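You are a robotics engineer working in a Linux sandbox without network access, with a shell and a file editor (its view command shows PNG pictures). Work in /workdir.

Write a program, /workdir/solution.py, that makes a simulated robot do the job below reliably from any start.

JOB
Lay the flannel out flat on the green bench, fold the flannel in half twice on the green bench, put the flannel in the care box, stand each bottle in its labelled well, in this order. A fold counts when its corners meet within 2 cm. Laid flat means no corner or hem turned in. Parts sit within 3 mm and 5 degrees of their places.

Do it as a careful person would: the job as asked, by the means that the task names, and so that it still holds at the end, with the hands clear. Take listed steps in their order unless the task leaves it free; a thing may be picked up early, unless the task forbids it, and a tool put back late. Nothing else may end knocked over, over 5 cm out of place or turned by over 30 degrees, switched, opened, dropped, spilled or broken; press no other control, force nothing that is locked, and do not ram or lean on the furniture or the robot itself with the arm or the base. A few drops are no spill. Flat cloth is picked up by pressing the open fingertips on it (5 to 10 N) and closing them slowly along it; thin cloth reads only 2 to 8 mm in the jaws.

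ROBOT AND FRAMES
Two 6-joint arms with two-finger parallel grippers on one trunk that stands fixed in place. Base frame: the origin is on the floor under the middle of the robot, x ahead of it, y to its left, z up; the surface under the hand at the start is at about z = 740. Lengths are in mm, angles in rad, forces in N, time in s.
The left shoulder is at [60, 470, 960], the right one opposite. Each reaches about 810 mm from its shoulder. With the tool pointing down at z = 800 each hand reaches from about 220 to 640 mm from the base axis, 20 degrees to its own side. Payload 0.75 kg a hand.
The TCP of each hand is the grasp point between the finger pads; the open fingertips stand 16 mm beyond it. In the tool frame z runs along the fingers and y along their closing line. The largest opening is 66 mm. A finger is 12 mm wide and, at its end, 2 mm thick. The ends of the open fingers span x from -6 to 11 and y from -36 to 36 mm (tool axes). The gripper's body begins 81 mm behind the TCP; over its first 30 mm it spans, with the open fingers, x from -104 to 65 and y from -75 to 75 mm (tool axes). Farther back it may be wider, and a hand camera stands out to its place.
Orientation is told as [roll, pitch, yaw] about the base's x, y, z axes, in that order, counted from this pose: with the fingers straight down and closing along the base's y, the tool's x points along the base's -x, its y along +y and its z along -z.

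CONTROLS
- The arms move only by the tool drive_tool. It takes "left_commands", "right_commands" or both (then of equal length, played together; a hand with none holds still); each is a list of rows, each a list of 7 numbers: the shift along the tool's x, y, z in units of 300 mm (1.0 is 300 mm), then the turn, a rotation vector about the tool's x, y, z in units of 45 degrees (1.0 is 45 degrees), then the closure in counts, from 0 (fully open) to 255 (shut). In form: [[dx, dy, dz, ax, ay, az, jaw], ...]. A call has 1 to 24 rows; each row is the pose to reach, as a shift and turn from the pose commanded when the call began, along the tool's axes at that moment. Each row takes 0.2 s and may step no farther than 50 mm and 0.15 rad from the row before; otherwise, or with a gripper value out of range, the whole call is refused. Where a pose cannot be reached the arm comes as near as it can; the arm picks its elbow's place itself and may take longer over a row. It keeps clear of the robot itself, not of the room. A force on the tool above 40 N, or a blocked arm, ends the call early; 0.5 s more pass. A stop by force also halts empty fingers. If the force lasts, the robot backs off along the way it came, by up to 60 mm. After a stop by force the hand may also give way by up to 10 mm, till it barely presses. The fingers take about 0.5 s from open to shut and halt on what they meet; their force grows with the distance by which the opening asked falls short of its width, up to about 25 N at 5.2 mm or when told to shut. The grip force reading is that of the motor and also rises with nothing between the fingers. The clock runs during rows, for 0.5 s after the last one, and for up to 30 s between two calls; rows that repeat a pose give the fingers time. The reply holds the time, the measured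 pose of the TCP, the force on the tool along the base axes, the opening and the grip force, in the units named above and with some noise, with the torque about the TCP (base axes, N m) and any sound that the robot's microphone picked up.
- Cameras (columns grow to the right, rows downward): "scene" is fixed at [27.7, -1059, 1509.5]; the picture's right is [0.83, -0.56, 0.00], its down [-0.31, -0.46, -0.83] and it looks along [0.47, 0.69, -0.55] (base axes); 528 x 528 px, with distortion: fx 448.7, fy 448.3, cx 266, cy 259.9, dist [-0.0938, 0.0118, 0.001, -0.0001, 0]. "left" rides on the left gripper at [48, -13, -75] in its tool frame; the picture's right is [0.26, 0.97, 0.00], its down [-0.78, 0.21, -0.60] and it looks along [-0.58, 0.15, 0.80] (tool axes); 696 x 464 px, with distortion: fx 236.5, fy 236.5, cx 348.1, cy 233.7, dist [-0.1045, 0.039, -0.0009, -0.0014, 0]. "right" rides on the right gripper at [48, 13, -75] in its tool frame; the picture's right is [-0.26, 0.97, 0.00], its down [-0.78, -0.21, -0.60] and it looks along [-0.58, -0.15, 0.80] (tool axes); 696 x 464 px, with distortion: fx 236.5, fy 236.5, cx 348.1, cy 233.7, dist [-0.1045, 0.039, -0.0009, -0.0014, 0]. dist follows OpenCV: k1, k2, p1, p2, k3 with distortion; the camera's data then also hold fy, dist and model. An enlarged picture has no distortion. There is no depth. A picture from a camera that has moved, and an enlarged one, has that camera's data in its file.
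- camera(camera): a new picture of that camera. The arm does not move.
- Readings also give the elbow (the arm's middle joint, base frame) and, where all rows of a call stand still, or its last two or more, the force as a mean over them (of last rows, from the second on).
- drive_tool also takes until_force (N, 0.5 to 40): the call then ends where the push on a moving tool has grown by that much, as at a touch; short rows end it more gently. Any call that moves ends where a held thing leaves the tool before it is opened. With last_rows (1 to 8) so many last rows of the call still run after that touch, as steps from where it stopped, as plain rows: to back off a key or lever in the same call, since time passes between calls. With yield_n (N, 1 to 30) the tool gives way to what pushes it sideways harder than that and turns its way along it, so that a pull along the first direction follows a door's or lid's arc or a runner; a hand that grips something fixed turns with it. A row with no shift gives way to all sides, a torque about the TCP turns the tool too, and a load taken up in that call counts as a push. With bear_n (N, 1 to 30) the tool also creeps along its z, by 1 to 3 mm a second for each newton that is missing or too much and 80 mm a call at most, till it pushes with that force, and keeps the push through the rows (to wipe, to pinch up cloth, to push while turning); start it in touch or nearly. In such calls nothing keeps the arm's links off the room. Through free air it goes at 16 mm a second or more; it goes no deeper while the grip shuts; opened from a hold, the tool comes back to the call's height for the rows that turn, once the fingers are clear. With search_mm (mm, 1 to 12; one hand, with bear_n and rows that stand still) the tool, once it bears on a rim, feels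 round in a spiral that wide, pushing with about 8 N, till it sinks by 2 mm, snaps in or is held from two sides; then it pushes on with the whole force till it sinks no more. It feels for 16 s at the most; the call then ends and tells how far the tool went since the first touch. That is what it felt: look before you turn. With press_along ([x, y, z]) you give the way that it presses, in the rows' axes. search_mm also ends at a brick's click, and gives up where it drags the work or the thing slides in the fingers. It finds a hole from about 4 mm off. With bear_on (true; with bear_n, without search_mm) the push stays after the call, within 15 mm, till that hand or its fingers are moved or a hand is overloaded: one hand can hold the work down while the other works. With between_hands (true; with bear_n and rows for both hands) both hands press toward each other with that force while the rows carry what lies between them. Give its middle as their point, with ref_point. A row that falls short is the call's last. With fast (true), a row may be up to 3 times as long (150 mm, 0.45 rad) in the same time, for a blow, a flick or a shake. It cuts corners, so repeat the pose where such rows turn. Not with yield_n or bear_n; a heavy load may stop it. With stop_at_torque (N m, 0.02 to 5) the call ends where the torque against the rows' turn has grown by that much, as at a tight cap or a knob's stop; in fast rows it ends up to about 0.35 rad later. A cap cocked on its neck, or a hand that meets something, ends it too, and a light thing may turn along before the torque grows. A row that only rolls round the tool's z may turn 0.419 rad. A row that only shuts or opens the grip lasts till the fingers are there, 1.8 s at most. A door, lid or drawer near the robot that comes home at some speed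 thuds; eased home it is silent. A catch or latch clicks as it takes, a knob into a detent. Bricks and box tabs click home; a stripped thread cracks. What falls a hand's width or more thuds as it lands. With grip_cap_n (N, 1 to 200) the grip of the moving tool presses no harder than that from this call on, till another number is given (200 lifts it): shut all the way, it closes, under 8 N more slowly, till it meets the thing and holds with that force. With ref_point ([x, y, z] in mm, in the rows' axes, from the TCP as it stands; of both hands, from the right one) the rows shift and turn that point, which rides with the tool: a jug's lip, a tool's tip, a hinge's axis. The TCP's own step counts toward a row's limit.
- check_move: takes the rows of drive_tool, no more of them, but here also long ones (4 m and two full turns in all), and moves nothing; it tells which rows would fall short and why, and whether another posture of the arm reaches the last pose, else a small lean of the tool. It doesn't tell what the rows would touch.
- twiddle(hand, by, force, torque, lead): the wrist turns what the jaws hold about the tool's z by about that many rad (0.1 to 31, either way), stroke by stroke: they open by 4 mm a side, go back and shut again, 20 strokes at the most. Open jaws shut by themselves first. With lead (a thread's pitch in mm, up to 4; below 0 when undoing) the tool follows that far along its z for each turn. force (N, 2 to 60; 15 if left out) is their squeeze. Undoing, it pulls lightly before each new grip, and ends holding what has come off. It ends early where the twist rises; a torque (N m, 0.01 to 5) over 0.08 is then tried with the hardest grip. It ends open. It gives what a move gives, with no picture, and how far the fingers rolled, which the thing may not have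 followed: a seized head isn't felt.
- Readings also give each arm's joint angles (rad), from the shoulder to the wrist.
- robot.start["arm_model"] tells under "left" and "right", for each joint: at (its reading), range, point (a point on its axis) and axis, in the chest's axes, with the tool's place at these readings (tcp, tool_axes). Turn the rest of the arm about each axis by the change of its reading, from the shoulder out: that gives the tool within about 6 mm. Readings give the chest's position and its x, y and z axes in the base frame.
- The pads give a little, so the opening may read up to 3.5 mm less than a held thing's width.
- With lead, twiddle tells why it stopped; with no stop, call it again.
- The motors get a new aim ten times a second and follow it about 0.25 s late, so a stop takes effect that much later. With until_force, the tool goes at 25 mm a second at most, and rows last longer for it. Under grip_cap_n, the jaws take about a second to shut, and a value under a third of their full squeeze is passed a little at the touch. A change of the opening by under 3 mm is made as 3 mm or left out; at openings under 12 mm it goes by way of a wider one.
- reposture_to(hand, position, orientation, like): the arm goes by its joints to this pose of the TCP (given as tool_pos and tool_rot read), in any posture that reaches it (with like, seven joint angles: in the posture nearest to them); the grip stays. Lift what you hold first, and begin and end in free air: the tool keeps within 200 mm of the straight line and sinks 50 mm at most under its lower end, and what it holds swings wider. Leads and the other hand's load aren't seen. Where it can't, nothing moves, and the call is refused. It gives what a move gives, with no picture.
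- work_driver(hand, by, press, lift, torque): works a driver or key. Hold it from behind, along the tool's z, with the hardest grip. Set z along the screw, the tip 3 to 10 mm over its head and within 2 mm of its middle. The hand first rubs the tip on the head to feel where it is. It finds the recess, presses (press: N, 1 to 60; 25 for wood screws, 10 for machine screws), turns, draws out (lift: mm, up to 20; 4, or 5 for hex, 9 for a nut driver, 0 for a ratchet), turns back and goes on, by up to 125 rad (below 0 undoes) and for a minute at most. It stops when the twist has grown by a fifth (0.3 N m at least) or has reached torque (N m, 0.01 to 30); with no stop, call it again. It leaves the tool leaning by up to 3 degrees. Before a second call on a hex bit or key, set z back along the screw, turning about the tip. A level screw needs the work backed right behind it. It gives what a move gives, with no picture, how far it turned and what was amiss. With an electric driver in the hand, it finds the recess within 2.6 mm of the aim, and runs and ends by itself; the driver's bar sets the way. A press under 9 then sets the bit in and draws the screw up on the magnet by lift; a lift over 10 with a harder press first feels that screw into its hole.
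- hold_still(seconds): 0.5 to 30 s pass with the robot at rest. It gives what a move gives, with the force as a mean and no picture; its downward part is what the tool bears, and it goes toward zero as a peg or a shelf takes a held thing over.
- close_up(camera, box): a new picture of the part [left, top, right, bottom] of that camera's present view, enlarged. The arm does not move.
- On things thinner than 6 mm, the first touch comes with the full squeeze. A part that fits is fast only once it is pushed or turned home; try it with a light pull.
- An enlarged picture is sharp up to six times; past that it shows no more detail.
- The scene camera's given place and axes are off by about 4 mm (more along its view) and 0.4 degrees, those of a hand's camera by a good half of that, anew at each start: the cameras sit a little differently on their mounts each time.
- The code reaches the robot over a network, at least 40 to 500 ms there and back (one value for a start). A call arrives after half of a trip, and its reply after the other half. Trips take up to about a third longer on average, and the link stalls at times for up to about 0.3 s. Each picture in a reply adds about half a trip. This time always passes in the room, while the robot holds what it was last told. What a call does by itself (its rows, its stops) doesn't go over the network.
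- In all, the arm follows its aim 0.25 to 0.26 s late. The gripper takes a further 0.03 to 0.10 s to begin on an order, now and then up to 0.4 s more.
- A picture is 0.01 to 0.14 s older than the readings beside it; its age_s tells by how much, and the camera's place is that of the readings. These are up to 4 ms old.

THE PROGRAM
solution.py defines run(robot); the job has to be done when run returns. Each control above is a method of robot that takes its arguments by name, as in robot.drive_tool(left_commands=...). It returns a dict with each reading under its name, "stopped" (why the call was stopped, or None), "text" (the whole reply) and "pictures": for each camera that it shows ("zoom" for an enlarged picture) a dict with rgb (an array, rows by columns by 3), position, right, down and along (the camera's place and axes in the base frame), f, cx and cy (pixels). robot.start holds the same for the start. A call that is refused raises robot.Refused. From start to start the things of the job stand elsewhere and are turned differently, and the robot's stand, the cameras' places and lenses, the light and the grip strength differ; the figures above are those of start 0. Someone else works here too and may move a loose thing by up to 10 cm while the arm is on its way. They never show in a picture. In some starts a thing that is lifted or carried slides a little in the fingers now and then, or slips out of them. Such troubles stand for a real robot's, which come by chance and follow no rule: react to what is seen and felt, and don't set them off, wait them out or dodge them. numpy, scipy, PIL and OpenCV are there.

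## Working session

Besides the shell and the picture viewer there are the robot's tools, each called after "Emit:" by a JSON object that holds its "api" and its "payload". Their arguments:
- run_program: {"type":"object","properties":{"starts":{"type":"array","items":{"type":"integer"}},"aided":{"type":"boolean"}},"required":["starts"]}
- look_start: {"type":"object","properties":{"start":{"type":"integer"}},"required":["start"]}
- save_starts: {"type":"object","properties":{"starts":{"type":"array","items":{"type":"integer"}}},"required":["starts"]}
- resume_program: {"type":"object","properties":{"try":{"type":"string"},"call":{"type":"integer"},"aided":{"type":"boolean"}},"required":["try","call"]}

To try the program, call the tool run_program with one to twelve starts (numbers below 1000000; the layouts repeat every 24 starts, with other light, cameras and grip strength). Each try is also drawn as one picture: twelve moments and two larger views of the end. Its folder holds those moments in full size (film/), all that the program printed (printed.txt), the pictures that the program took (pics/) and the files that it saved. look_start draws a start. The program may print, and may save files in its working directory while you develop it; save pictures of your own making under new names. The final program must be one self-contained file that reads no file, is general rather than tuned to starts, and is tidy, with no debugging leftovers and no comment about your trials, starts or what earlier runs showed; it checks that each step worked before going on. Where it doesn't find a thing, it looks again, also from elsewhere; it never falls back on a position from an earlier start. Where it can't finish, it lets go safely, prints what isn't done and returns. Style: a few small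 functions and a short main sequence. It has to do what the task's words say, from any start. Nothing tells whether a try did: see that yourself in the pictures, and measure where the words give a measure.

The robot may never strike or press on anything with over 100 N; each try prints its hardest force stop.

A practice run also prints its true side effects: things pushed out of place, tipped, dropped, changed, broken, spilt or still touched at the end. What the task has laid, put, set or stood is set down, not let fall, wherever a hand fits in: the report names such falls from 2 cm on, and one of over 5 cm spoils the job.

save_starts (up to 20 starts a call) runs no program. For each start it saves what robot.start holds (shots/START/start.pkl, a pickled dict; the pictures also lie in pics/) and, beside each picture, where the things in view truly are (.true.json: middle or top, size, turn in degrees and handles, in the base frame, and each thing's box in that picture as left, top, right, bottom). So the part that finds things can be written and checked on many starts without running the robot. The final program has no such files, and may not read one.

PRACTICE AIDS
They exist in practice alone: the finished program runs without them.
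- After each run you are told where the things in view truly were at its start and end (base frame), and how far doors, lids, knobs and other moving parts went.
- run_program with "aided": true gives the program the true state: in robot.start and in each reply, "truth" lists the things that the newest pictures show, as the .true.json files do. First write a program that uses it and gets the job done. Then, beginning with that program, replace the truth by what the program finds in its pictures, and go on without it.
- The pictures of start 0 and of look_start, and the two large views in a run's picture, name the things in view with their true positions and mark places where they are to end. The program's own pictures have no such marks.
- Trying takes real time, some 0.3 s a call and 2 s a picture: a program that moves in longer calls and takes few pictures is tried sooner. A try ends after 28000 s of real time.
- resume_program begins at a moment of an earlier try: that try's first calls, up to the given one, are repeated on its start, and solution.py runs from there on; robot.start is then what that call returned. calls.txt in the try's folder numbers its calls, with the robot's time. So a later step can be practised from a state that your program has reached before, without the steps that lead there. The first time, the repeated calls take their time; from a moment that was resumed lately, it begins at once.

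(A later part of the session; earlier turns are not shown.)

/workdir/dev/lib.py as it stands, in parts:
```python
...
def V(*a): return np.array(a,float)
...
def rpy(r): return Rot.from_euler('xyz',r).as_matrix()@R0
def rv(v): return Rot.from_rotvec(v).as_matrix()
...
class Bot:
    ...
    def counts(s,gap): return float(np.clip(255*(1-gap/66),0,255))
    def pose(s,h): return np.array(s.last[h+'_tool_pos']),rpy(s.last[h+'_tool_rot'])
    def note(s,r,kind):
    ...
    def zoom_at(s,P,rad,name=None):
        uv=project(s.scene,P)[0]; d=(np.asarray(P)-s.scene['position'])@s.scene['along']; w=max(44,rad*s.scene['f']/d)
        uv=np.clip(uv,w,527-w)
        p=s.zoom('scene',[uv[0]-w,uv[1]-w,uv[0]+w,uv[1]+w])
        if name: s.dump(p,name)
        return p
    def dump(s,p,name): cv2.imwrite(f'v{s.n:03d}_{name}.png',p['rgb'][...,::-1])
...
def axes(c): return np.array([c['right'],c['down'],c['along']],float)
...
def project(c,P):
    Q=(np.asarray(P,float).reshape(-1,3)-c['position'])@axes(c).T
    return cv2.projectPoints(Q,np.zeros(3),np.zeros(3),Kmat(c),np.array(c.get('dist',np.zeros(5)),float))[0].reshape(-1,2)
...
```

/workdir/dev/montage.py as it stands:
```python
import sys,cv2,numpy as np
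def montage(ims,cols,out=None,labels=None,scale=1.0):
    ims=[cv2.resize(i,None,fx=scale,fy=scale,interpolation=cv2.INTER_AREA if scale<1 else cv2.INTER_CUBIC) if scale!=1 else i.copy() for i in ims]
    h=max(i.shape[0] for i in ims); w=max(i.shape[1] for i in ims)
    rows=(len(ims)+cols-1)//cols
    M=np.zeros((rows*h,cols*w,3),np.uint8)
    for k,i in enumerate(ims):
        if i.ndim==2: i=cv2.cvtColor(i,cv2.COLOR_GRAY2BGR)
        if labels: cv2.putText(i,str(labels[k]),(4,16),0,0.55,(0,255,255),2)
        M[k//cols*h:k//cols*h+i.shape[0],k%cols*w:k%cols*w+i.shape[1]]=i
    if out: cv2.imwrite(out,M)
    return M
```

Emit:
{"api": "run_program", "payload": {"starts": [22,46], "aided": true}}

```text
start 22: the program ran to its end; ended at 65 s after 50 calls; force stops 0; side effects: none; picture: runs/004_start22/film.png
truly, at the start (base frame, mm): flannel middle [372.0, 298.0, 759.0], its own corners [[403.0, 265.0, 741.0], [331.0, 192.0, 741.0], [291.0, 307.0, 747.0], [441.0, 428.0, 750.0]], 25% lying open; green bench top [498.0, 20.0, 740.0], turned -90.0 degrees; care box top [368.0, -244.0, 744.0], turned -90.0 degrees; polish bottle middle [594.0, -344.0, 791.0], turned -138.0 degrees; oil bottle middle [500.0, -66.0, 785.0], turned -89.0 degrees; care box middle [368.0, -270.0, 756.0], turned -90.0 degrees
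truly, at the end (base frame, mm): flannel middle [372.0, 298.0, 759.0], its own corners [[403.0, 265.0, 741.0], [331.0, 192.0, 741.0], [291.0, 307.0, 747.0], [441.0, 428.0, 750.0]], 25% lying open; green bench top [498.0, 20.0, 740.0], turned -90.0 degrees; care box top [368.0, -244.0, 744.0], turned -90.0 degrees; polish bottle middle [594.0, -344.0, 791.0], turned -138.0 degrees; oil bottle middle [500.0, -66.0, 785.0], turned -89.0 degrees; care box middle [368.0, -270.0, 756.0], turned -90.0 degrees
 -34.4 1002.4] err [0.4 1.2 1.3] rot err [ 0.3 -0.4 -0.3] F [-6.1, 13.3, -4.4] gap 65.9 gf 0.0
[14]  left t=22.1 real=19 pos [399.6  76.6 928.8] err [ 1.   1.5 -8.3] rot err [0.9 0.6 0.3] F [9.4, -10.5, -1.5] gap 65.9 gf 0.2
[16]  left t=24.3 real=21 pos [336.1 113.7 944.9] err [ 0.2  0.2 -5.6] rot err [ 0.6  0.5 -0.1] F [6.9, -9.2, -0.1] gap 65.9 gf 0.2
[18]  left t=27.9 real=23 pos [391.5  45.2 917. ] err [-2.8 -0.   1.1] rot err [ 0.2 -0.2 -0.2] F [-6.4, 6.6, 1.3] gap 65.9 gf 0.1
[20]  left t=30.0 real=26 pos [314.5 -41.5 949.6] err [-2.4  0.2  0.1] rot err [ 0.2 -0.1 -0.1] F [-4.7, 9.3, -1.1] gap 65.9 gf 0.0
[22]  left t=32.2 real=29 pos [388.6 -47.6 946.4] err [0.1 1.6 0.6] rot err [ 0.4 -0.3 -0.2] F [-6.9, 10.6, 0.0] gap 65.9 gf 0.1
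[24]  left t=34.0 real=31 pos [366.4  50.7 935.2] err [ 1.5  0.4 -8.2] rot err [ 0.8  0.  -0.2] F [8.2, -8.6, -2.1] gap 65.9 gf 0.1
[27]  right t=39.1 real=35 pos [ 287.7 -270.9 1001.2] err [-3.3 -1.7  6. ] rot err [ 0.8 -0.1  0.1] F [-0.5, -0.8, 2.0] gap 65.9 gf 0.1
[29]  right t=41.1 real=37 pos [ 318.  -214.6 1031.5] err [-1.9 -2.5  1.4] rot err [ 0.4 -0.5 -0. ] F [-5.1, -6.1, -3.2] gap 65.9 gf 0.0
[31]  right t=42.9 real=38 pos [ 242.6 -275.6 1013.1] err [3.2 1.5 0.8] rot err [-0.2 -0.1 -0.5] F [4.2, 4.3, 2.7] gap 65.9 gf 0.1
[33]  right t=44.7 real=40 pos [ 343.7 -271.6  995.7] err [-0.1 -1.4  1.8] rot err [ 0.5 -0.4  0. ] F [-5.7, -3.9, -3.4] gap 65.9 gf 0.1
[35]  right t=46.5 real=42 pos [ 317.3 -191.1 1028.7] err [-2.1 -1.3  1.6] rot err [0.5 0.  0.2] F [-6.7, -7.4, -3.9] gap 65.9 gf 0.1
[37]  right t=48.7 real=44 pos [ 336.6 -166.2 1012.1] err [ 0.5  1.  -3.9] rot err [-0.6  0.4  0. ] F [8.2, 9.9, 2.3] gap 65.9 gf 0.0
[39]  right t=50.7 real=46 pos [ 295.6 -288.8  947. ] err [ 1.6  3.6 -0.4] rot err [ 0.1  0.3 -0.4] F [6.6, 6.2, -0.3] gap 65.9 gf 0.1
[41]  right t=52.5 real=47 pos [ 265.4 -296.6 1004.9] err [-0.3 -2.5 -2.5] rot err [-0.3  0.5  0.3] F [3.3, 1.2, -3.3] gap 65.9 gf 0.1
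[43]  right t=56.3 real=50 pos [ 407.5 -333.9 1038.9] err [-2.   0.5 -0.5] rot err [ 0.8 -0.1 -0.2] F [-8.8, -3.5, -4.4] gap 65.9 gf 0.2
[45]  right t=60.3 real=52 pos [ 250.7 -237.6 1042.2] err [ 0.3  1.3 -1.7] rot err [-0.1  0.1  0.2] F [6.2, 6.6, 3.2] gap 65.9 gf 0.0
[47]  right t=62.1 real=54 pos [ 287.6 -180.8  995.1] err [-1.4  0.1  5.8] rot err [ 0.3 -0.2 -0.2] F [0.1, -0.2, 3.9] gap 65.9 gf 0.1
[49]  right t=64.4 real=56 pos [ 270.5 -306.4  997.8] err [ 2.   3.7 -1.6] rot err [ 0.5 -0.1 -0.3] F [6.3, 4.5, 1.3] gap 65.9 gf 0.1

start 46: the program ran to its end; ended at 54 s after 50 calls; force stops 0; side effects: none; picture: runs/004_start46/film.png
truly, at the start (base frame, mm): flannel middle [372.0, 298.0, 759.0], its own corners [[403.0, 265.0, 741.0], [331.0, 192.0, 741.0], [291.0, 307.0, 747.0], [441.0, 428.0, 750.0]], 25% lying open; care box top [368.0, -244.0, 744.0], turned -90.0 degrees; polish bottle middle [594.0, -344.0, 791.0], turned -138.0 degrees; oil bottle middle [500.0, -66.0, 785.0], turned -89.0 degrees; saddle middle [408.0, -780.0, 747.0], turned -95.0 degrees; saddle middle [458.0, -780.0, 747.0], turned -91.0 degrees; saddle middle [508.0, -780.0, 747.0], turned -87.0 degrees; tailpiece middle [473.0, -835.0, 747.0], turned -92.0 degrees; height wheel middle [363.0, -845.0, 744.0], turned -90.0 degrees; saddle middle [558.0, -780.0, 747.0], turned -83.0 degrees; bridge bar middle [473.0, -895.0, 745.0], turned -88.0 degrees; wooden thumb rest middle [578.0, -865.0, 748.0], turned -90.0 degrees; black knurled knob middle [633.0, -840.0, 749.0], turned -90.0 degrees
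truly, at the end (base frame, mm): flannel middle [372.0, 298.0, 759.0], its own corners [[403.0, 265.0, 741.0], [331.0, 192.0, 741.0], [291.0, 307.0, 747.0], [441.0, 428.0, 750.0]], 25% lying open; green bench top [498.0, 20.0, 740.0], turned -90.0 degrees; care box top [368.0, -244.0, 744.0], turned -90.0 degrees; polish bottle middle [594.0, -344.0, 791.0], turned -138.0 degrees; oil bottle middle [500.0, -66.0, 785.0], turned -89.0 degrees; care box middle [368.0, -270.0, 756.0], turned -90.0 degrees
] err [ 2.8  2.  -1.1] rot err [ 0.4 -0.6 -0.5] F [-5.6, 14.0, -4.3] gap 66.1 gf 0.0
[14]  left t=19.1 real=17 pos [400.7  75.3 929.7] err [ 2.1  0.2 -7.4] rot err [1.3 0.6 0.2] F [9.6, -10.0, -0.5] gap 66.1 gf 0.0
[16]  left t=20.7 real=18 pos [339.5 113.4 945.4] err [ 3.6 -0.1 -5.1] rot err [ 0.9  0.3 -0.3] F [7.9, -8.1, 0.6] gap 66.1 gf 0.1
[18]  left t=23.9 real=20 pos [390.8  45.7 917.1] err [-3.5  0.5  1.2] rot err [ 0.2  0.1 -0.2] F [-6.5, 7.3, 1.9] gap 66.1 gf 0.1
[20]  left t=25.5 real=22 pos [316.  -40.8 949.4] err [-0.9  0.9 -0.1] rot err [ 0.  -0.1 -0.2] F [-3.8, 9.6, -0.3] gap 66.1 gf 0.1
[22]  left t=27.3 real=24 pos [387.6 -46.9 945.9] err [-0.9  2.3  0.1] rot err [ 0.4 -0.1 -0.3] F [-6.5, 10.5, -0.9] gap 66.1 gf 0.1
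[24]  left t=28.8 real=26 pos [367.2  48.5 935. ] err [ 2.3 -1.8 -8.4] rot err [ 1.   0.4 -0.3] F [7.2, -9.0, -1.9] gap 66.1 gf 0.1
[27]  right t=33.4 real=30 pos [ 291.7 -271.8  995.1] err [ 0.7 -2.6 -0.1] rot err [-1.1 -0.5 -0. ] F [-0.8, 0.0, 3.8] gap 66.1 gf 0.1
[29]  right t=35.0 real=31 pos [ 319.6 -216.2 1023.8] err [-0.3 -4.1 -6.3] rot err [-1.3 -0.6  0. ] F [-6.0, -6.1, -3.0] gap 66.1 gf 0.1
[31]  right t=36.4 real=33 pos [ 240.8 -277.9 1006.9] err [ 1.4 -0.8 -5.4] rot err [-1.8  0.  -0.5] F [3.8, 5.7, 2.1] gap 66.1 gf 0.1
[33]  right t=37.9 real=34 pos [ 343.3 -272.5  988.9] err [-0.5 -2.3 -5. ] rot err [-1.2 -0.5  0. ] F [-7.6, -5.5, -2.7] gap 66.1 gf 0.1
[35]  right t=39.3 real=36 pos [ 317.9 -190.9 1021.4] err [-1.5 -1.1 -5.7] rot err [-1.2 -0.   0.6] F [-6.7, -6.5, -3.7] gap 66.1 gf 0.1
[37]  right t=41.1 real=37 pos [ 337.3 -167.1 1002.4] err [  1.2   0.1 -13.6] rot err [-2.2  0.1  0.1] F [8.8, 9.0, 1.9] gap 66.1 gf 0.1
[39]  right t=42.7 real=39 pos [ 294.1 -294.9  942.7] err [ 0.1 -2.5 -4.7] rot err [-1.3  0.3 -0.4] F [6.6, 4.0, -0.3] gap 66.1 gf 0.1
[41]  right t=44.0 real=41 pos [ 264.6 -297.1  997.7] err [-1.1 -3.  -9.7] rot err [-1.7  0.2 -0. ] F [1.1, 1.7, -3.4] gap 66.1 gf 0.0
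[43]  right t=47.4 real=43 pos [ 407.3 -333.7 1036. ] err [-2.2  0.7 -3.4] rot err [-1.  -0.2 -0.3] F [-8.7, -4.1, -3.9] gap 66.1 gf 0.0
[45]  right t=51.0 real=46 pos [ 251.2 -238.5 1034.9] err [ 0.8  0.4 -9. ] rot err [-1.7  0.1 -0. ] F [6.9, 6.8, 2.7] gap 66.1 gf 0.0
[47]  right t=52.4 real=47 pos [ 289.8 -183.7  986.9] err [ 0.8 -2.8 -2.4] rot err [-1.1 -0.4 -0. ] F [1.0, 0.8, 3.5] gap 66.1 gf 0.0
[49]  right t=54.2 real=49 pos [ 269.5 -307.9  994.4] err [ 1.   2.2 -5. ] rot err [-1.1 -0.1 -0.1] F [5.4, 5.4, 1.1] gap 66.1 gf 0.1
```

```bash
cd /workdir; ls runs; cat runs/*start22/printed.txt
```

```text
003_start0
004_start22
004_start46
[2]  left t=6.1 real=4 pos [ 381.2    6.4 1033.4] err [-2.4  1.8  0.4] rot err [ 0.5  0.  -0.2] F [-8.6, 10.4, -3.4] gap 65.9 gf 0.0
[4]  left t=7.9 real=7 pos [ 491.    18.8 1041. ] err [-0.3  5.  -1.2] rot err [0.6 0.4 0.1] F [-10.0, 9.9, -3.6] gap 65.9 gf 0.0
[6]  left t=11.9 real=10 pos [237.1  30.2 962.9] err [ 1.1 -1.2 -6.8] rot err [ 1.  -0.  -0.3] F [4.4, -11.1, 0.0] gap 65.9 gf 0.1
[8]  left t=14.7 real=13 pos [246.8 108.2 987.9] err [ 0.6 -2.2 -3.5] rot err [ 0.4 -0.1  0.2] F [4.5, -8.0, 0.1] gap 65.9 gf 0.1
[10]  left t=16.9 real=15 pos [355.3 -29.9 909.4] err [-3.1  2.4  0.4] rot err [0.1 0.3 0.3] F [-5.0, 10.0, -0.4] gap 65.9 gf 0.1
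[12]  left t=19.7 real=17 pos [ 242.3  -34.4 1002.4] err [0.4 1.2 1.3] rot err [ 0.3 -0.4 -0.3] F [-6.1, 13.3, -4.4] gap 65.9 gf 0.0
[14]  left t=22.1 real=19 pos [399.6  76.6 928.8] err [ 1.   1.5 -8.3] rot err [0.9 0.6 0.3] F [9.4, -10.5, -1.5] gap 65.9 gf 0.2
[16]  left t=24.3 real=21 pos [336.1 113.7 944.9] err [ 0.2  0.2 -5.6] rot err [ 0.6  0.5 -0.1] F [6.9, -9.2, -0.1] gap 65.9 gf 0.2
[18]  left t=27.9 real=23 pos [391.5  45.2 917. ] err [-2.8 -0.   1.1] rot err [ 0.2 -0.2 -0.2] F [-6.4, 6.6, 1.3] gap 65.9 gf 0.1
[20]  left t=30.0 real=26 pos [314.5 -41.5 949.6] err [-2.4  0.2  0.1] rot err [ 0.2 -0.1 -0.1] F [-4.7, 9.3, -1.1] gap 65.9 gf 0.0
[22]  left t=32.2 real=29 pos [388.6 -47.6 946.4] err [0.1 1.6 0.6] rot err [ 0.4 -0.3 -0.2] F [-6.9, 10.6, 0.0] gap 65.9 gf 0.1
[24]  left t=34.0 real=31 pos [366.4  50.7 935.2] err [ 1.5  0.4 -8.2] rot err [ 0.8  0.  -0.2] F [8.2, -8.6, -2.1] gap 65.9 gf 0.1
[27]  right t=39.1 real=35 pos [ 287.7 -270.9 1001.2] err [-3.3 -1.7  6. ] rot err [ 0.8 -0.1  0.1] F [-0.5, -0.8, 2.0] gap 65.9 gf 0.1
[29]  right t=41.1 real=37 pos [ 318.  -214.6 1031.5] err [-1.9 -2.5  1.4] rot err [ 0.4 -0.5 -0. ] F [-5.1, -6.1, -3.2] gap 65.9 gf 0.0
[31]  right t=42.9 real=38 pos [ 242.6 -275.6 1013.1] err [3.2 1.5 0.8] rot err [-0.2 -0.1 -0.5] F [4.2, 4.3, 2.7] gap 65.9 gf 0.1
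[33]  right t=44.7 real=40 pos [ 343.7 -271.6  995.7] err [-0.1 -1.4  1.8] rot err [ 0.5 -0.4  0. ] F [-5.7, -3.9, -3.4] gap 65.9 gf 0.1
[35]  right t=46.5 real=42 pos [ 317.3 -191.1 1028.7] err [-2.1 -1.3  1.6] rot err [0.5 0.  0.2] F [-6.7, -7.4, -3.9] gap 65.9 gf 0.1
[37]  right t=48.7 real=44 pos [ 336.6 -166.2 1012.1] err [ 0.5  1.  -3.9] rot err [-0.6  0.4  0. ] F [8.2, 9.9, 2.3] gap 65.9 gf 0.0
[39]  right t=50.7 real=46 pos [ 295.6 -288.8  947. ] err [ 1.6  3.6 -0.4] rot err [ 0.1  0.3 -0.4] F [6.6, 6.2, -0.3] gap 65.9 gf 0.1
[41]  right t=52.5 real=47 pos [ 265.4 -296.6 1004.9] err [-0.3 -2.5 -2.5] rot err [-0.3  0.5  0.3] F [3.3, 1.2, -3.3] gap 65.9 gf 0.1
[43]  right t=56.3 real=50 pos [ 407.5 -333.9 1038.9] err [-2.   0.5 -0.5] rot err [ 0.8 -0.1 -0.2] F [-8.8, -3.5, -4.4] gap 65.9 gf 0.2
[45]  right t=60.3 real=52 pos [ 250.7 -237.6 1042.2] err [ 0.3  1.3 -1.7] rot err [-0.1  0.1  0.2] F [6.2, 6.6, 3.2] gap 65.9 gf 0.0
[47]  right t=62.1 real=54 pos [ 287.6 -180.8  995.1] err [-1.4  0.1  5.8] rot err [ 0.3 -0.2 -0.2] F [0.1, -0.2, 3.9] gap 65.9 gf 0.1
[49]  right t=64.4 real=56 pos [ 270.5 -306.4  997.8] err [ 2.   3.7 -1.6] rot err [ 0.5 -0.1 -0.3] F [6.3, 4.5, 1.3] gap 65.9 gf 0.1
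```

```bash
cd /workdir; cat > dev/a2.py <<'E'
import sys,glob,json
sys.path.insert(0,'dev')
from lib import *
from montage import montage
def load(f):
    c={k:(np.array(v) if isinstance(v,list) else v) for k,v in json.load(open(f[:-4]+'.json')).items()}; c['rgb']=cv2.imread(f)[...,::-1].copy(); return c
if __name__=='__main__':
    box=V(368,-244,744)
    C=box+np.array([[108,109,28],[-108,109,28],[-108,-161,28],[108,-161,28]])
    ims=[]
    for f in sorted(glob.glob('runs/004_start22/pics/*.png'))[3:][::2]:
        c=load(f); im=c['rgb'][...,::-1].copy()
        for u in project(c,C): cv2.circle(im,tuple(u.astype(int)),3,(0,0,255),-1)
        ims.append(im)
    montage(ims,3,'dev/m0.png',scale=0.85)
E
python3 dev/a2.py
```

```text
(no output)
```

View /workdir/dev/m0.png

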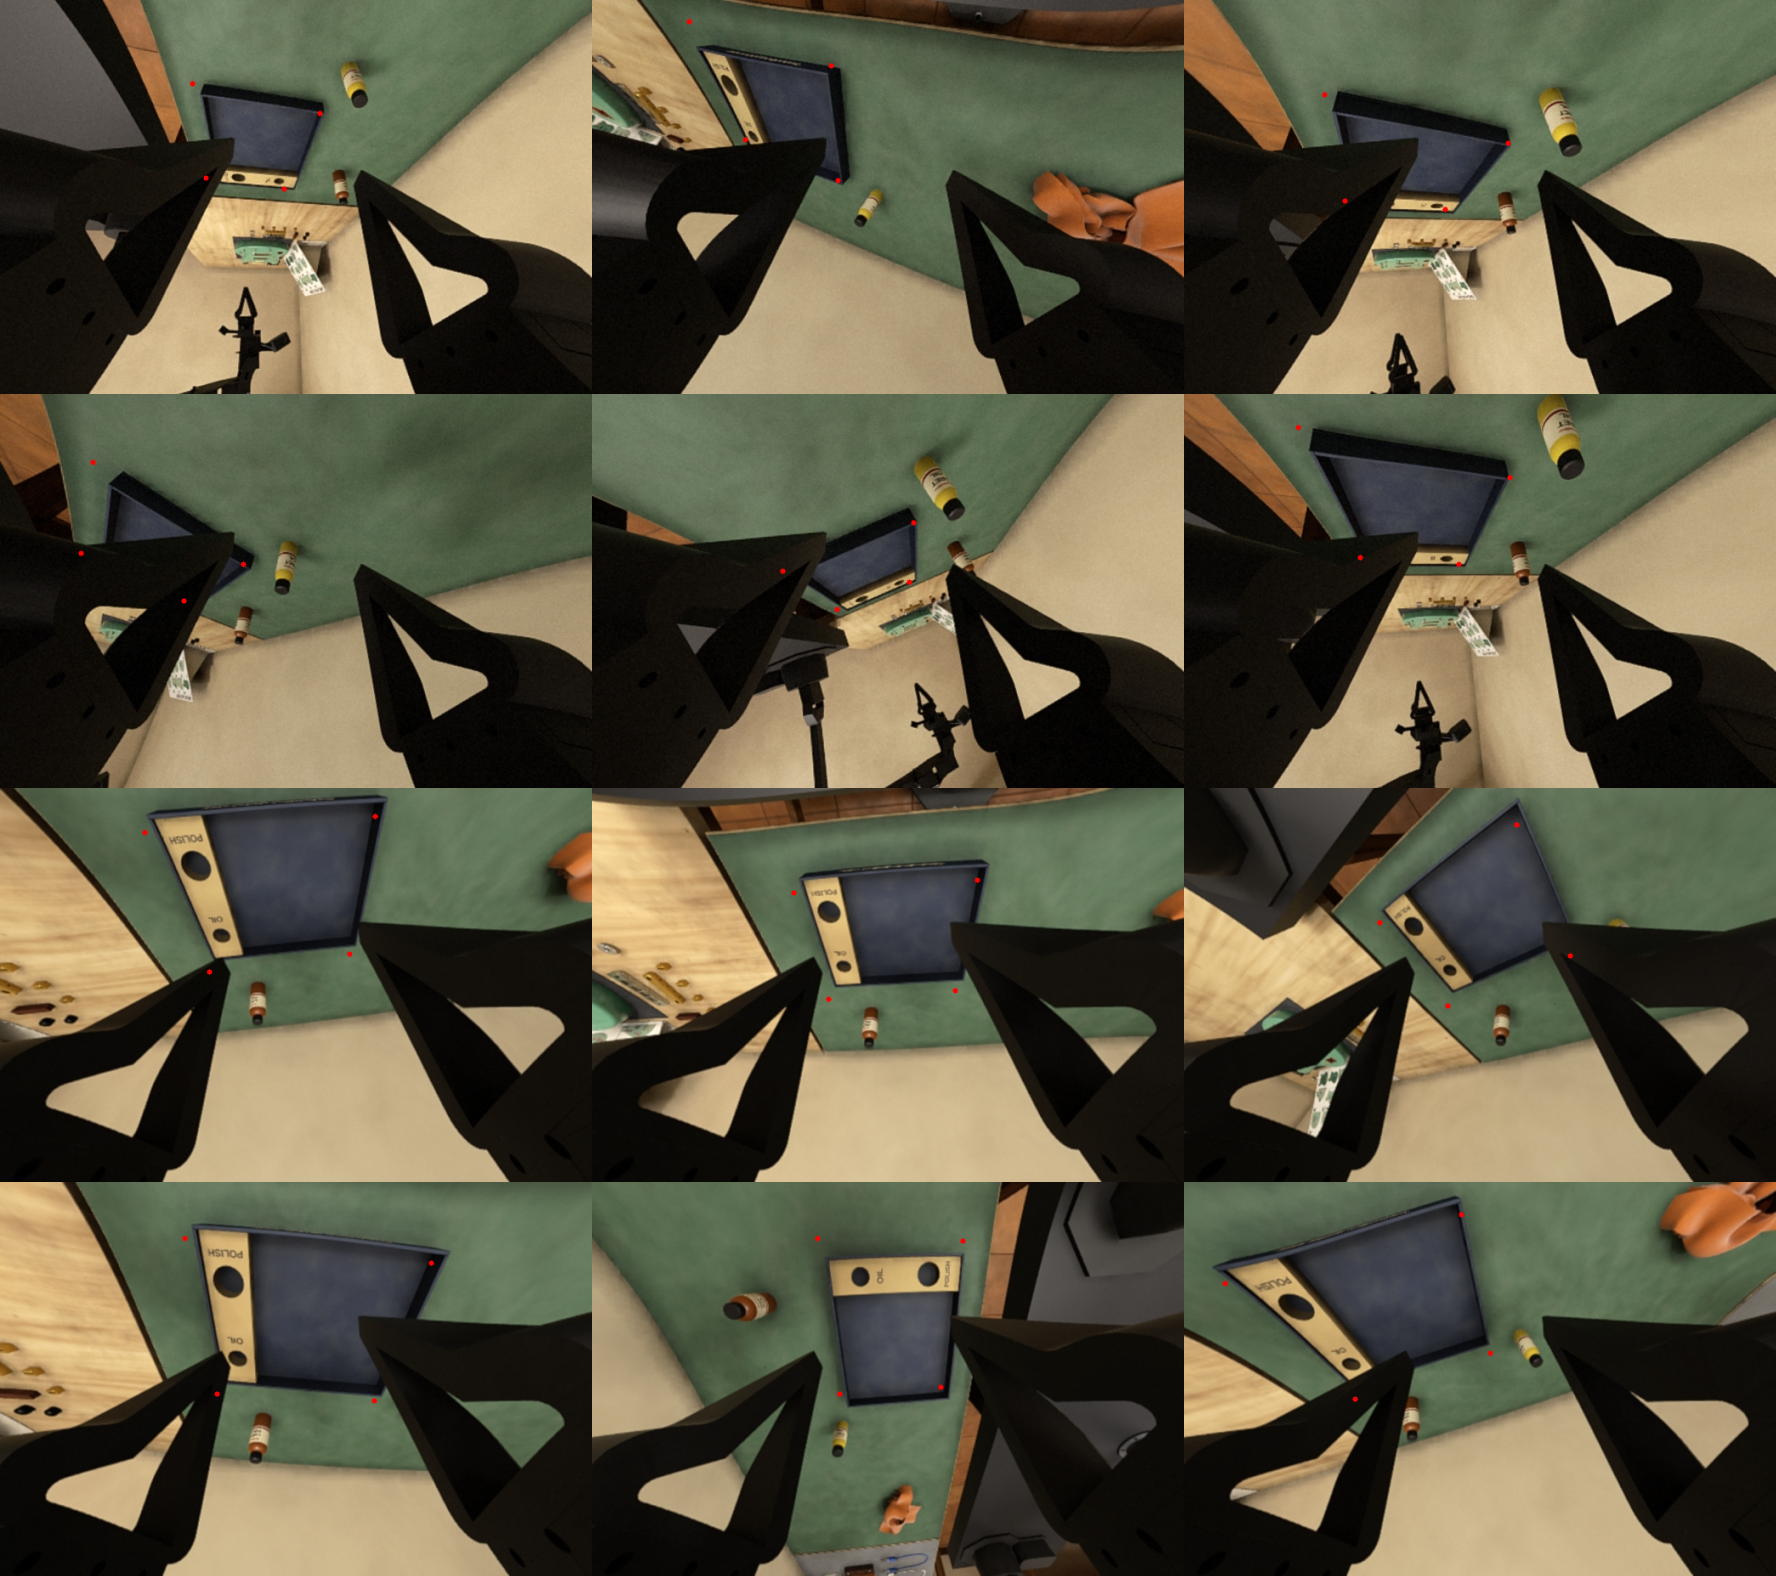

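```bash
cd /workdir; cat > dev/a3.py <<'E'
import sys,glob,json
sys.path.insert(0,'dev')
from lib import *
from a2 import load
from montage import montage
from scipy.optimize import least_squares
from scipy.ndimage import map_coordinates
from scipy.spatial import ConvexHull
def moved(c,x):
    d=dict(c); Rm=rv(x[:3]); d['position']=c['position']+x[3:6]
    A=axes(c); U,_,Vt=np.linalg.svd(A); A=U@Vt
    for k,a in zip(('right','down','along'),A): d[k]=Rm@a
    return d
def feats(rgb):
    f=cv2.GaussianBlur(rgb.astype(np.float32),(0,0),0.7)+4
    r,g,b=f[...,0],f[...,1],f[...,2]
    return r,g,b
def model(box,c,G,bench):
    "points, outward 3D offset points, kind"
    P=[];N=[];K=[]
    zs,yw,xp,xo,rp,ro=G
    for xc,r in ((xp,rp),(xo,ro)):
        for a in np.linspace(0,2*np.pi,24,endpoint=False):
            n=V(np.cos(a),np.sin(a),0); P.append(box+V(xc,yw,zs)+r*n); N.append(-n); K.append(0)
    for x in np.linspace(-90,90,20): P.append(box+V(x,-104,zs)); N.append(V(0,1,0)); K.append(0)
    cs=np.array([[108,109],[-108,109],[-108,-161],[108,-161]]); ns=np.array([[0,1,0],[-1,0,0],[0,-1,0],[1,0,0]],float)
    for i in range(4):
        a,b=cs[i],cs[(i+1)%4]
        facing=(c['position']-box-V(*a,0))@ns[i]
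        for t in np.linspace(.06,.94,20):
            P.append(box+V(*(a+(b-a)*t),-4 if facing>0 else 28)); N.append(ns[i]); K.append(1)
    return np.array(P),np.array(N),np.array(K)
def edges(c,P,N,K,w):
    r,g,b=feats(c['rgb'])
    uv=project(c,P); T=project(c,P+np.cross(N,V(0,0,1)))-uv; n=np.c_[T[:,1],-T[:,0]]; n/=np.linalg.norm(n,axis=1)[:,None]
    n*=np.sign(((project(c,P+N)-uv)*n).sum(1))[:,None]
    s=np.arange(-w-3,w+3.01,.5); X=uv[:,None]+n[:,None]*s[None,:,None]
    S=lambda im: map_coordinates(im,[X[...,1],X[...,0]],order=1,mode='nearest')
    R_,G_,B_=S(r),S(g),S(b)
    prof=np.where(K[:,None]==0,-R_,G_)
    d=(prof[:,2:]-prof[:,:-2])[:,5:-5]; i=d.argmax(1); k=np.arange(len(P)); j=i+6
    o=np.clip(j+5,0,len(s)-1); m=np.clip(j-5,0,len(s)-1)
    ok=np.where(K==0,(R_[k,m]>1.25*B_[k,m])&(R_[k,m]>80)&(d.max(1)>12),(G_[k,o]>1.1*R_[k,o])&(B_[k,m]>1.1*R_[k,m])&(d.max(1)>5))
    ok&=(i>0)&(i<d.shape[1]-1)&(uv[:,0]>5)&(uv[:,1]>5)&(uv[:,0]<c['rgb'].shape[1]-5)&(uv[:,1]<c['rgb'].shape[0]-5)
    i=np.clip(i,1,d.shape[1]-2); a,b0,c0=d[k,i-1],d[k,i],d[k,i+1]; off=0.5*(a-c0)/(a-2*b0+c0-1e-6)
    return uv+n*(s[i+6]+0.5*np.clip(off,-1,1))[:,None],n,ok
G=[22,-130,-50,55,21,17]
def fit(c,box,G,x=None):
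    if x is None:
        r,g,b=feats(c['rgb']); blue=((b>1.12*r)&(b>g*1.0)).astype(np.float32)-((g>1.1*r)&(g>1.05*b)).astype(np.float32)
        best=None
        Q=box+np.array([[x,y,10] for x in np.linspace(-100,100,12) for y in np.linspace(-95,100,12)])
        A=axes(c)
        for a in np.arange(-.12,.121,.01):
            for e in np.arange(-.12,.121,.01):
                x=np.r_[a*A[0]+e*A[1],0,0,0]; u=project(moved(c,x),Q)
                sc=map_coordinates(blue,[u[:,1],u[:,0]],order=1).sum()
                if best is None or sc>best[0]: best=(sc,x)
        x=best[1]
    for w in (10,6,4,2,2):
        d=moved(c,x); P,N,K=model(box,d,G,None); E,n,ok=edges(d,P,N,K,w)
        f=lambda x: np.r_[((project(moved(c,x),P[ok])-E[ok])*n[ok]).sum(1),x[3:]*(0.3 if w>5 else 0.02)]
        sol=least_squares(f,x,loss='cauchy',f_scale=w/4,x_scale=[.01]*3+[2]*3); x=sol.x
    return x,(E,n,ok),np.median(np.abs(sol.fun))
if __name__=='__main__':
    box=V(368,-244,744); out=[]
    for run in ('runs/004_start22','runs/004_start46'):
        log=[l for l in pickle.load(open(run+'/log.pkl','rb')) if l['kind']=='cam']
        for f,l in zip(sorted(glob.glob(run+'/pics/*.png'))[3:],log):
            c=load(f); out.append([run,list(l['pics'])[0],c,l,None,None])
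    for it in range(3):
        for o in out: o[4],o[5],res=fit(o[2],box,G,o[4])
        good=[o for o in out if o[1]=='right']
        def f(G):
            r=[]
            for o in good:
                d=moved(o[2],o[4]); P,N,K=model(box,d,G,None); E,n,ok=o[5]
                r.append(((project(d,P[ok])-E[ok])*n[ok]).sum(1))
            return np.concatenate(r)
        if it==0:
            for o in good:
                d=moved(o[2],o[4]); o[5]=edges(d,*model(box,d,G,None),7)
        s=least_squares(f,G,loss='cauchy',f_scale=1); G=s.x; print(G,np.median(np.abs(s.fun)))
    ims=[]
    for o in out:
        run,h,c,l,x,e=o; x,e,res=fit(c,box,G,x); o[4]=x
        p,R=np.array(l['state'][h+'_tool_pos']),rpy(l['state'][h+'_tool_rot'])
        dp=rv(x[:3])@(p-c['position'])+c['position']+x[3:]-p
        print(run[-2:],h,'rot tool',np.degrees(R.T@x[:3]),'base',np.degrees(x[:3]),'tcp tool',R.T@dp,'base',dp,'n',e[2].sum(),'res %.2f'%res,np.round(l['state'][h+'_joint angles'],1))
        im=c['rgb'][...,::-1].copy(); d=moved(c,x)
        for u in project(d,model(box,d,G,None)[0]): cv2.circle(im,tuple(np.round(u).astype(int)),1,(0,0,255),-1)
        ims.append(im)
    montage(ims[1:24:2],3,'dev/m0.png',scale=0.85)
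    pickle.dump([(o[0],o[1],{k:v for k,v in o[2].items() if k!='rgb'},o[3],o[4],o[5]) for o in out],open('dev/cal.pkl','wb'))
E
python3 dev/a3.py
```

```text
Traceback (most recent call last):
  File "/workdir/dev/a3.py", line 72, in <module>
    for o in out: o[4],o[5],res=fit(o[2],box,G,o[4])
                                ~~~^^^^^^^^^^^^^^^^^
  File "/workdir/dev/a3.py", line 63, in fit
    sol=least_squares(f,x,loss='cauchy',f_scale=w/4,x_scale=[.01]*3+[2]*3); x=sol.x
  File "/workdir/dev/a3.py", line 62, in <lambda>
    f=lambda x: np.r_[((project(moved(c,x),P[ok])-E[ok])*n[ok]).sum(1),x[3:]*(0.3 if w>5 else 0.02)]
                        ~~~~~~~^^^^^^^^^^^^^^^^^^
  File "/workdir/dev/lib.py", line 86, in project
    return cv2.projectPoints(Q,np.zeros(3),np.zeros(3),Kmat(c),np.array(c.get('dist',np.zeros(5)),float))[0].reshape(-1,2)
           ^^^^^^^^^^^^^^^^^^^^^^^^^^^^^^^^^^^^^^^^^^^^^^^^^^^^^^^^^^^^^^^^^^^^^^^^^^^^^^^^^^^^^^^^^^^^^^^^^^^^^^^^^
AttributeError: 'NoneType' object has no attribute 'reshape'
```

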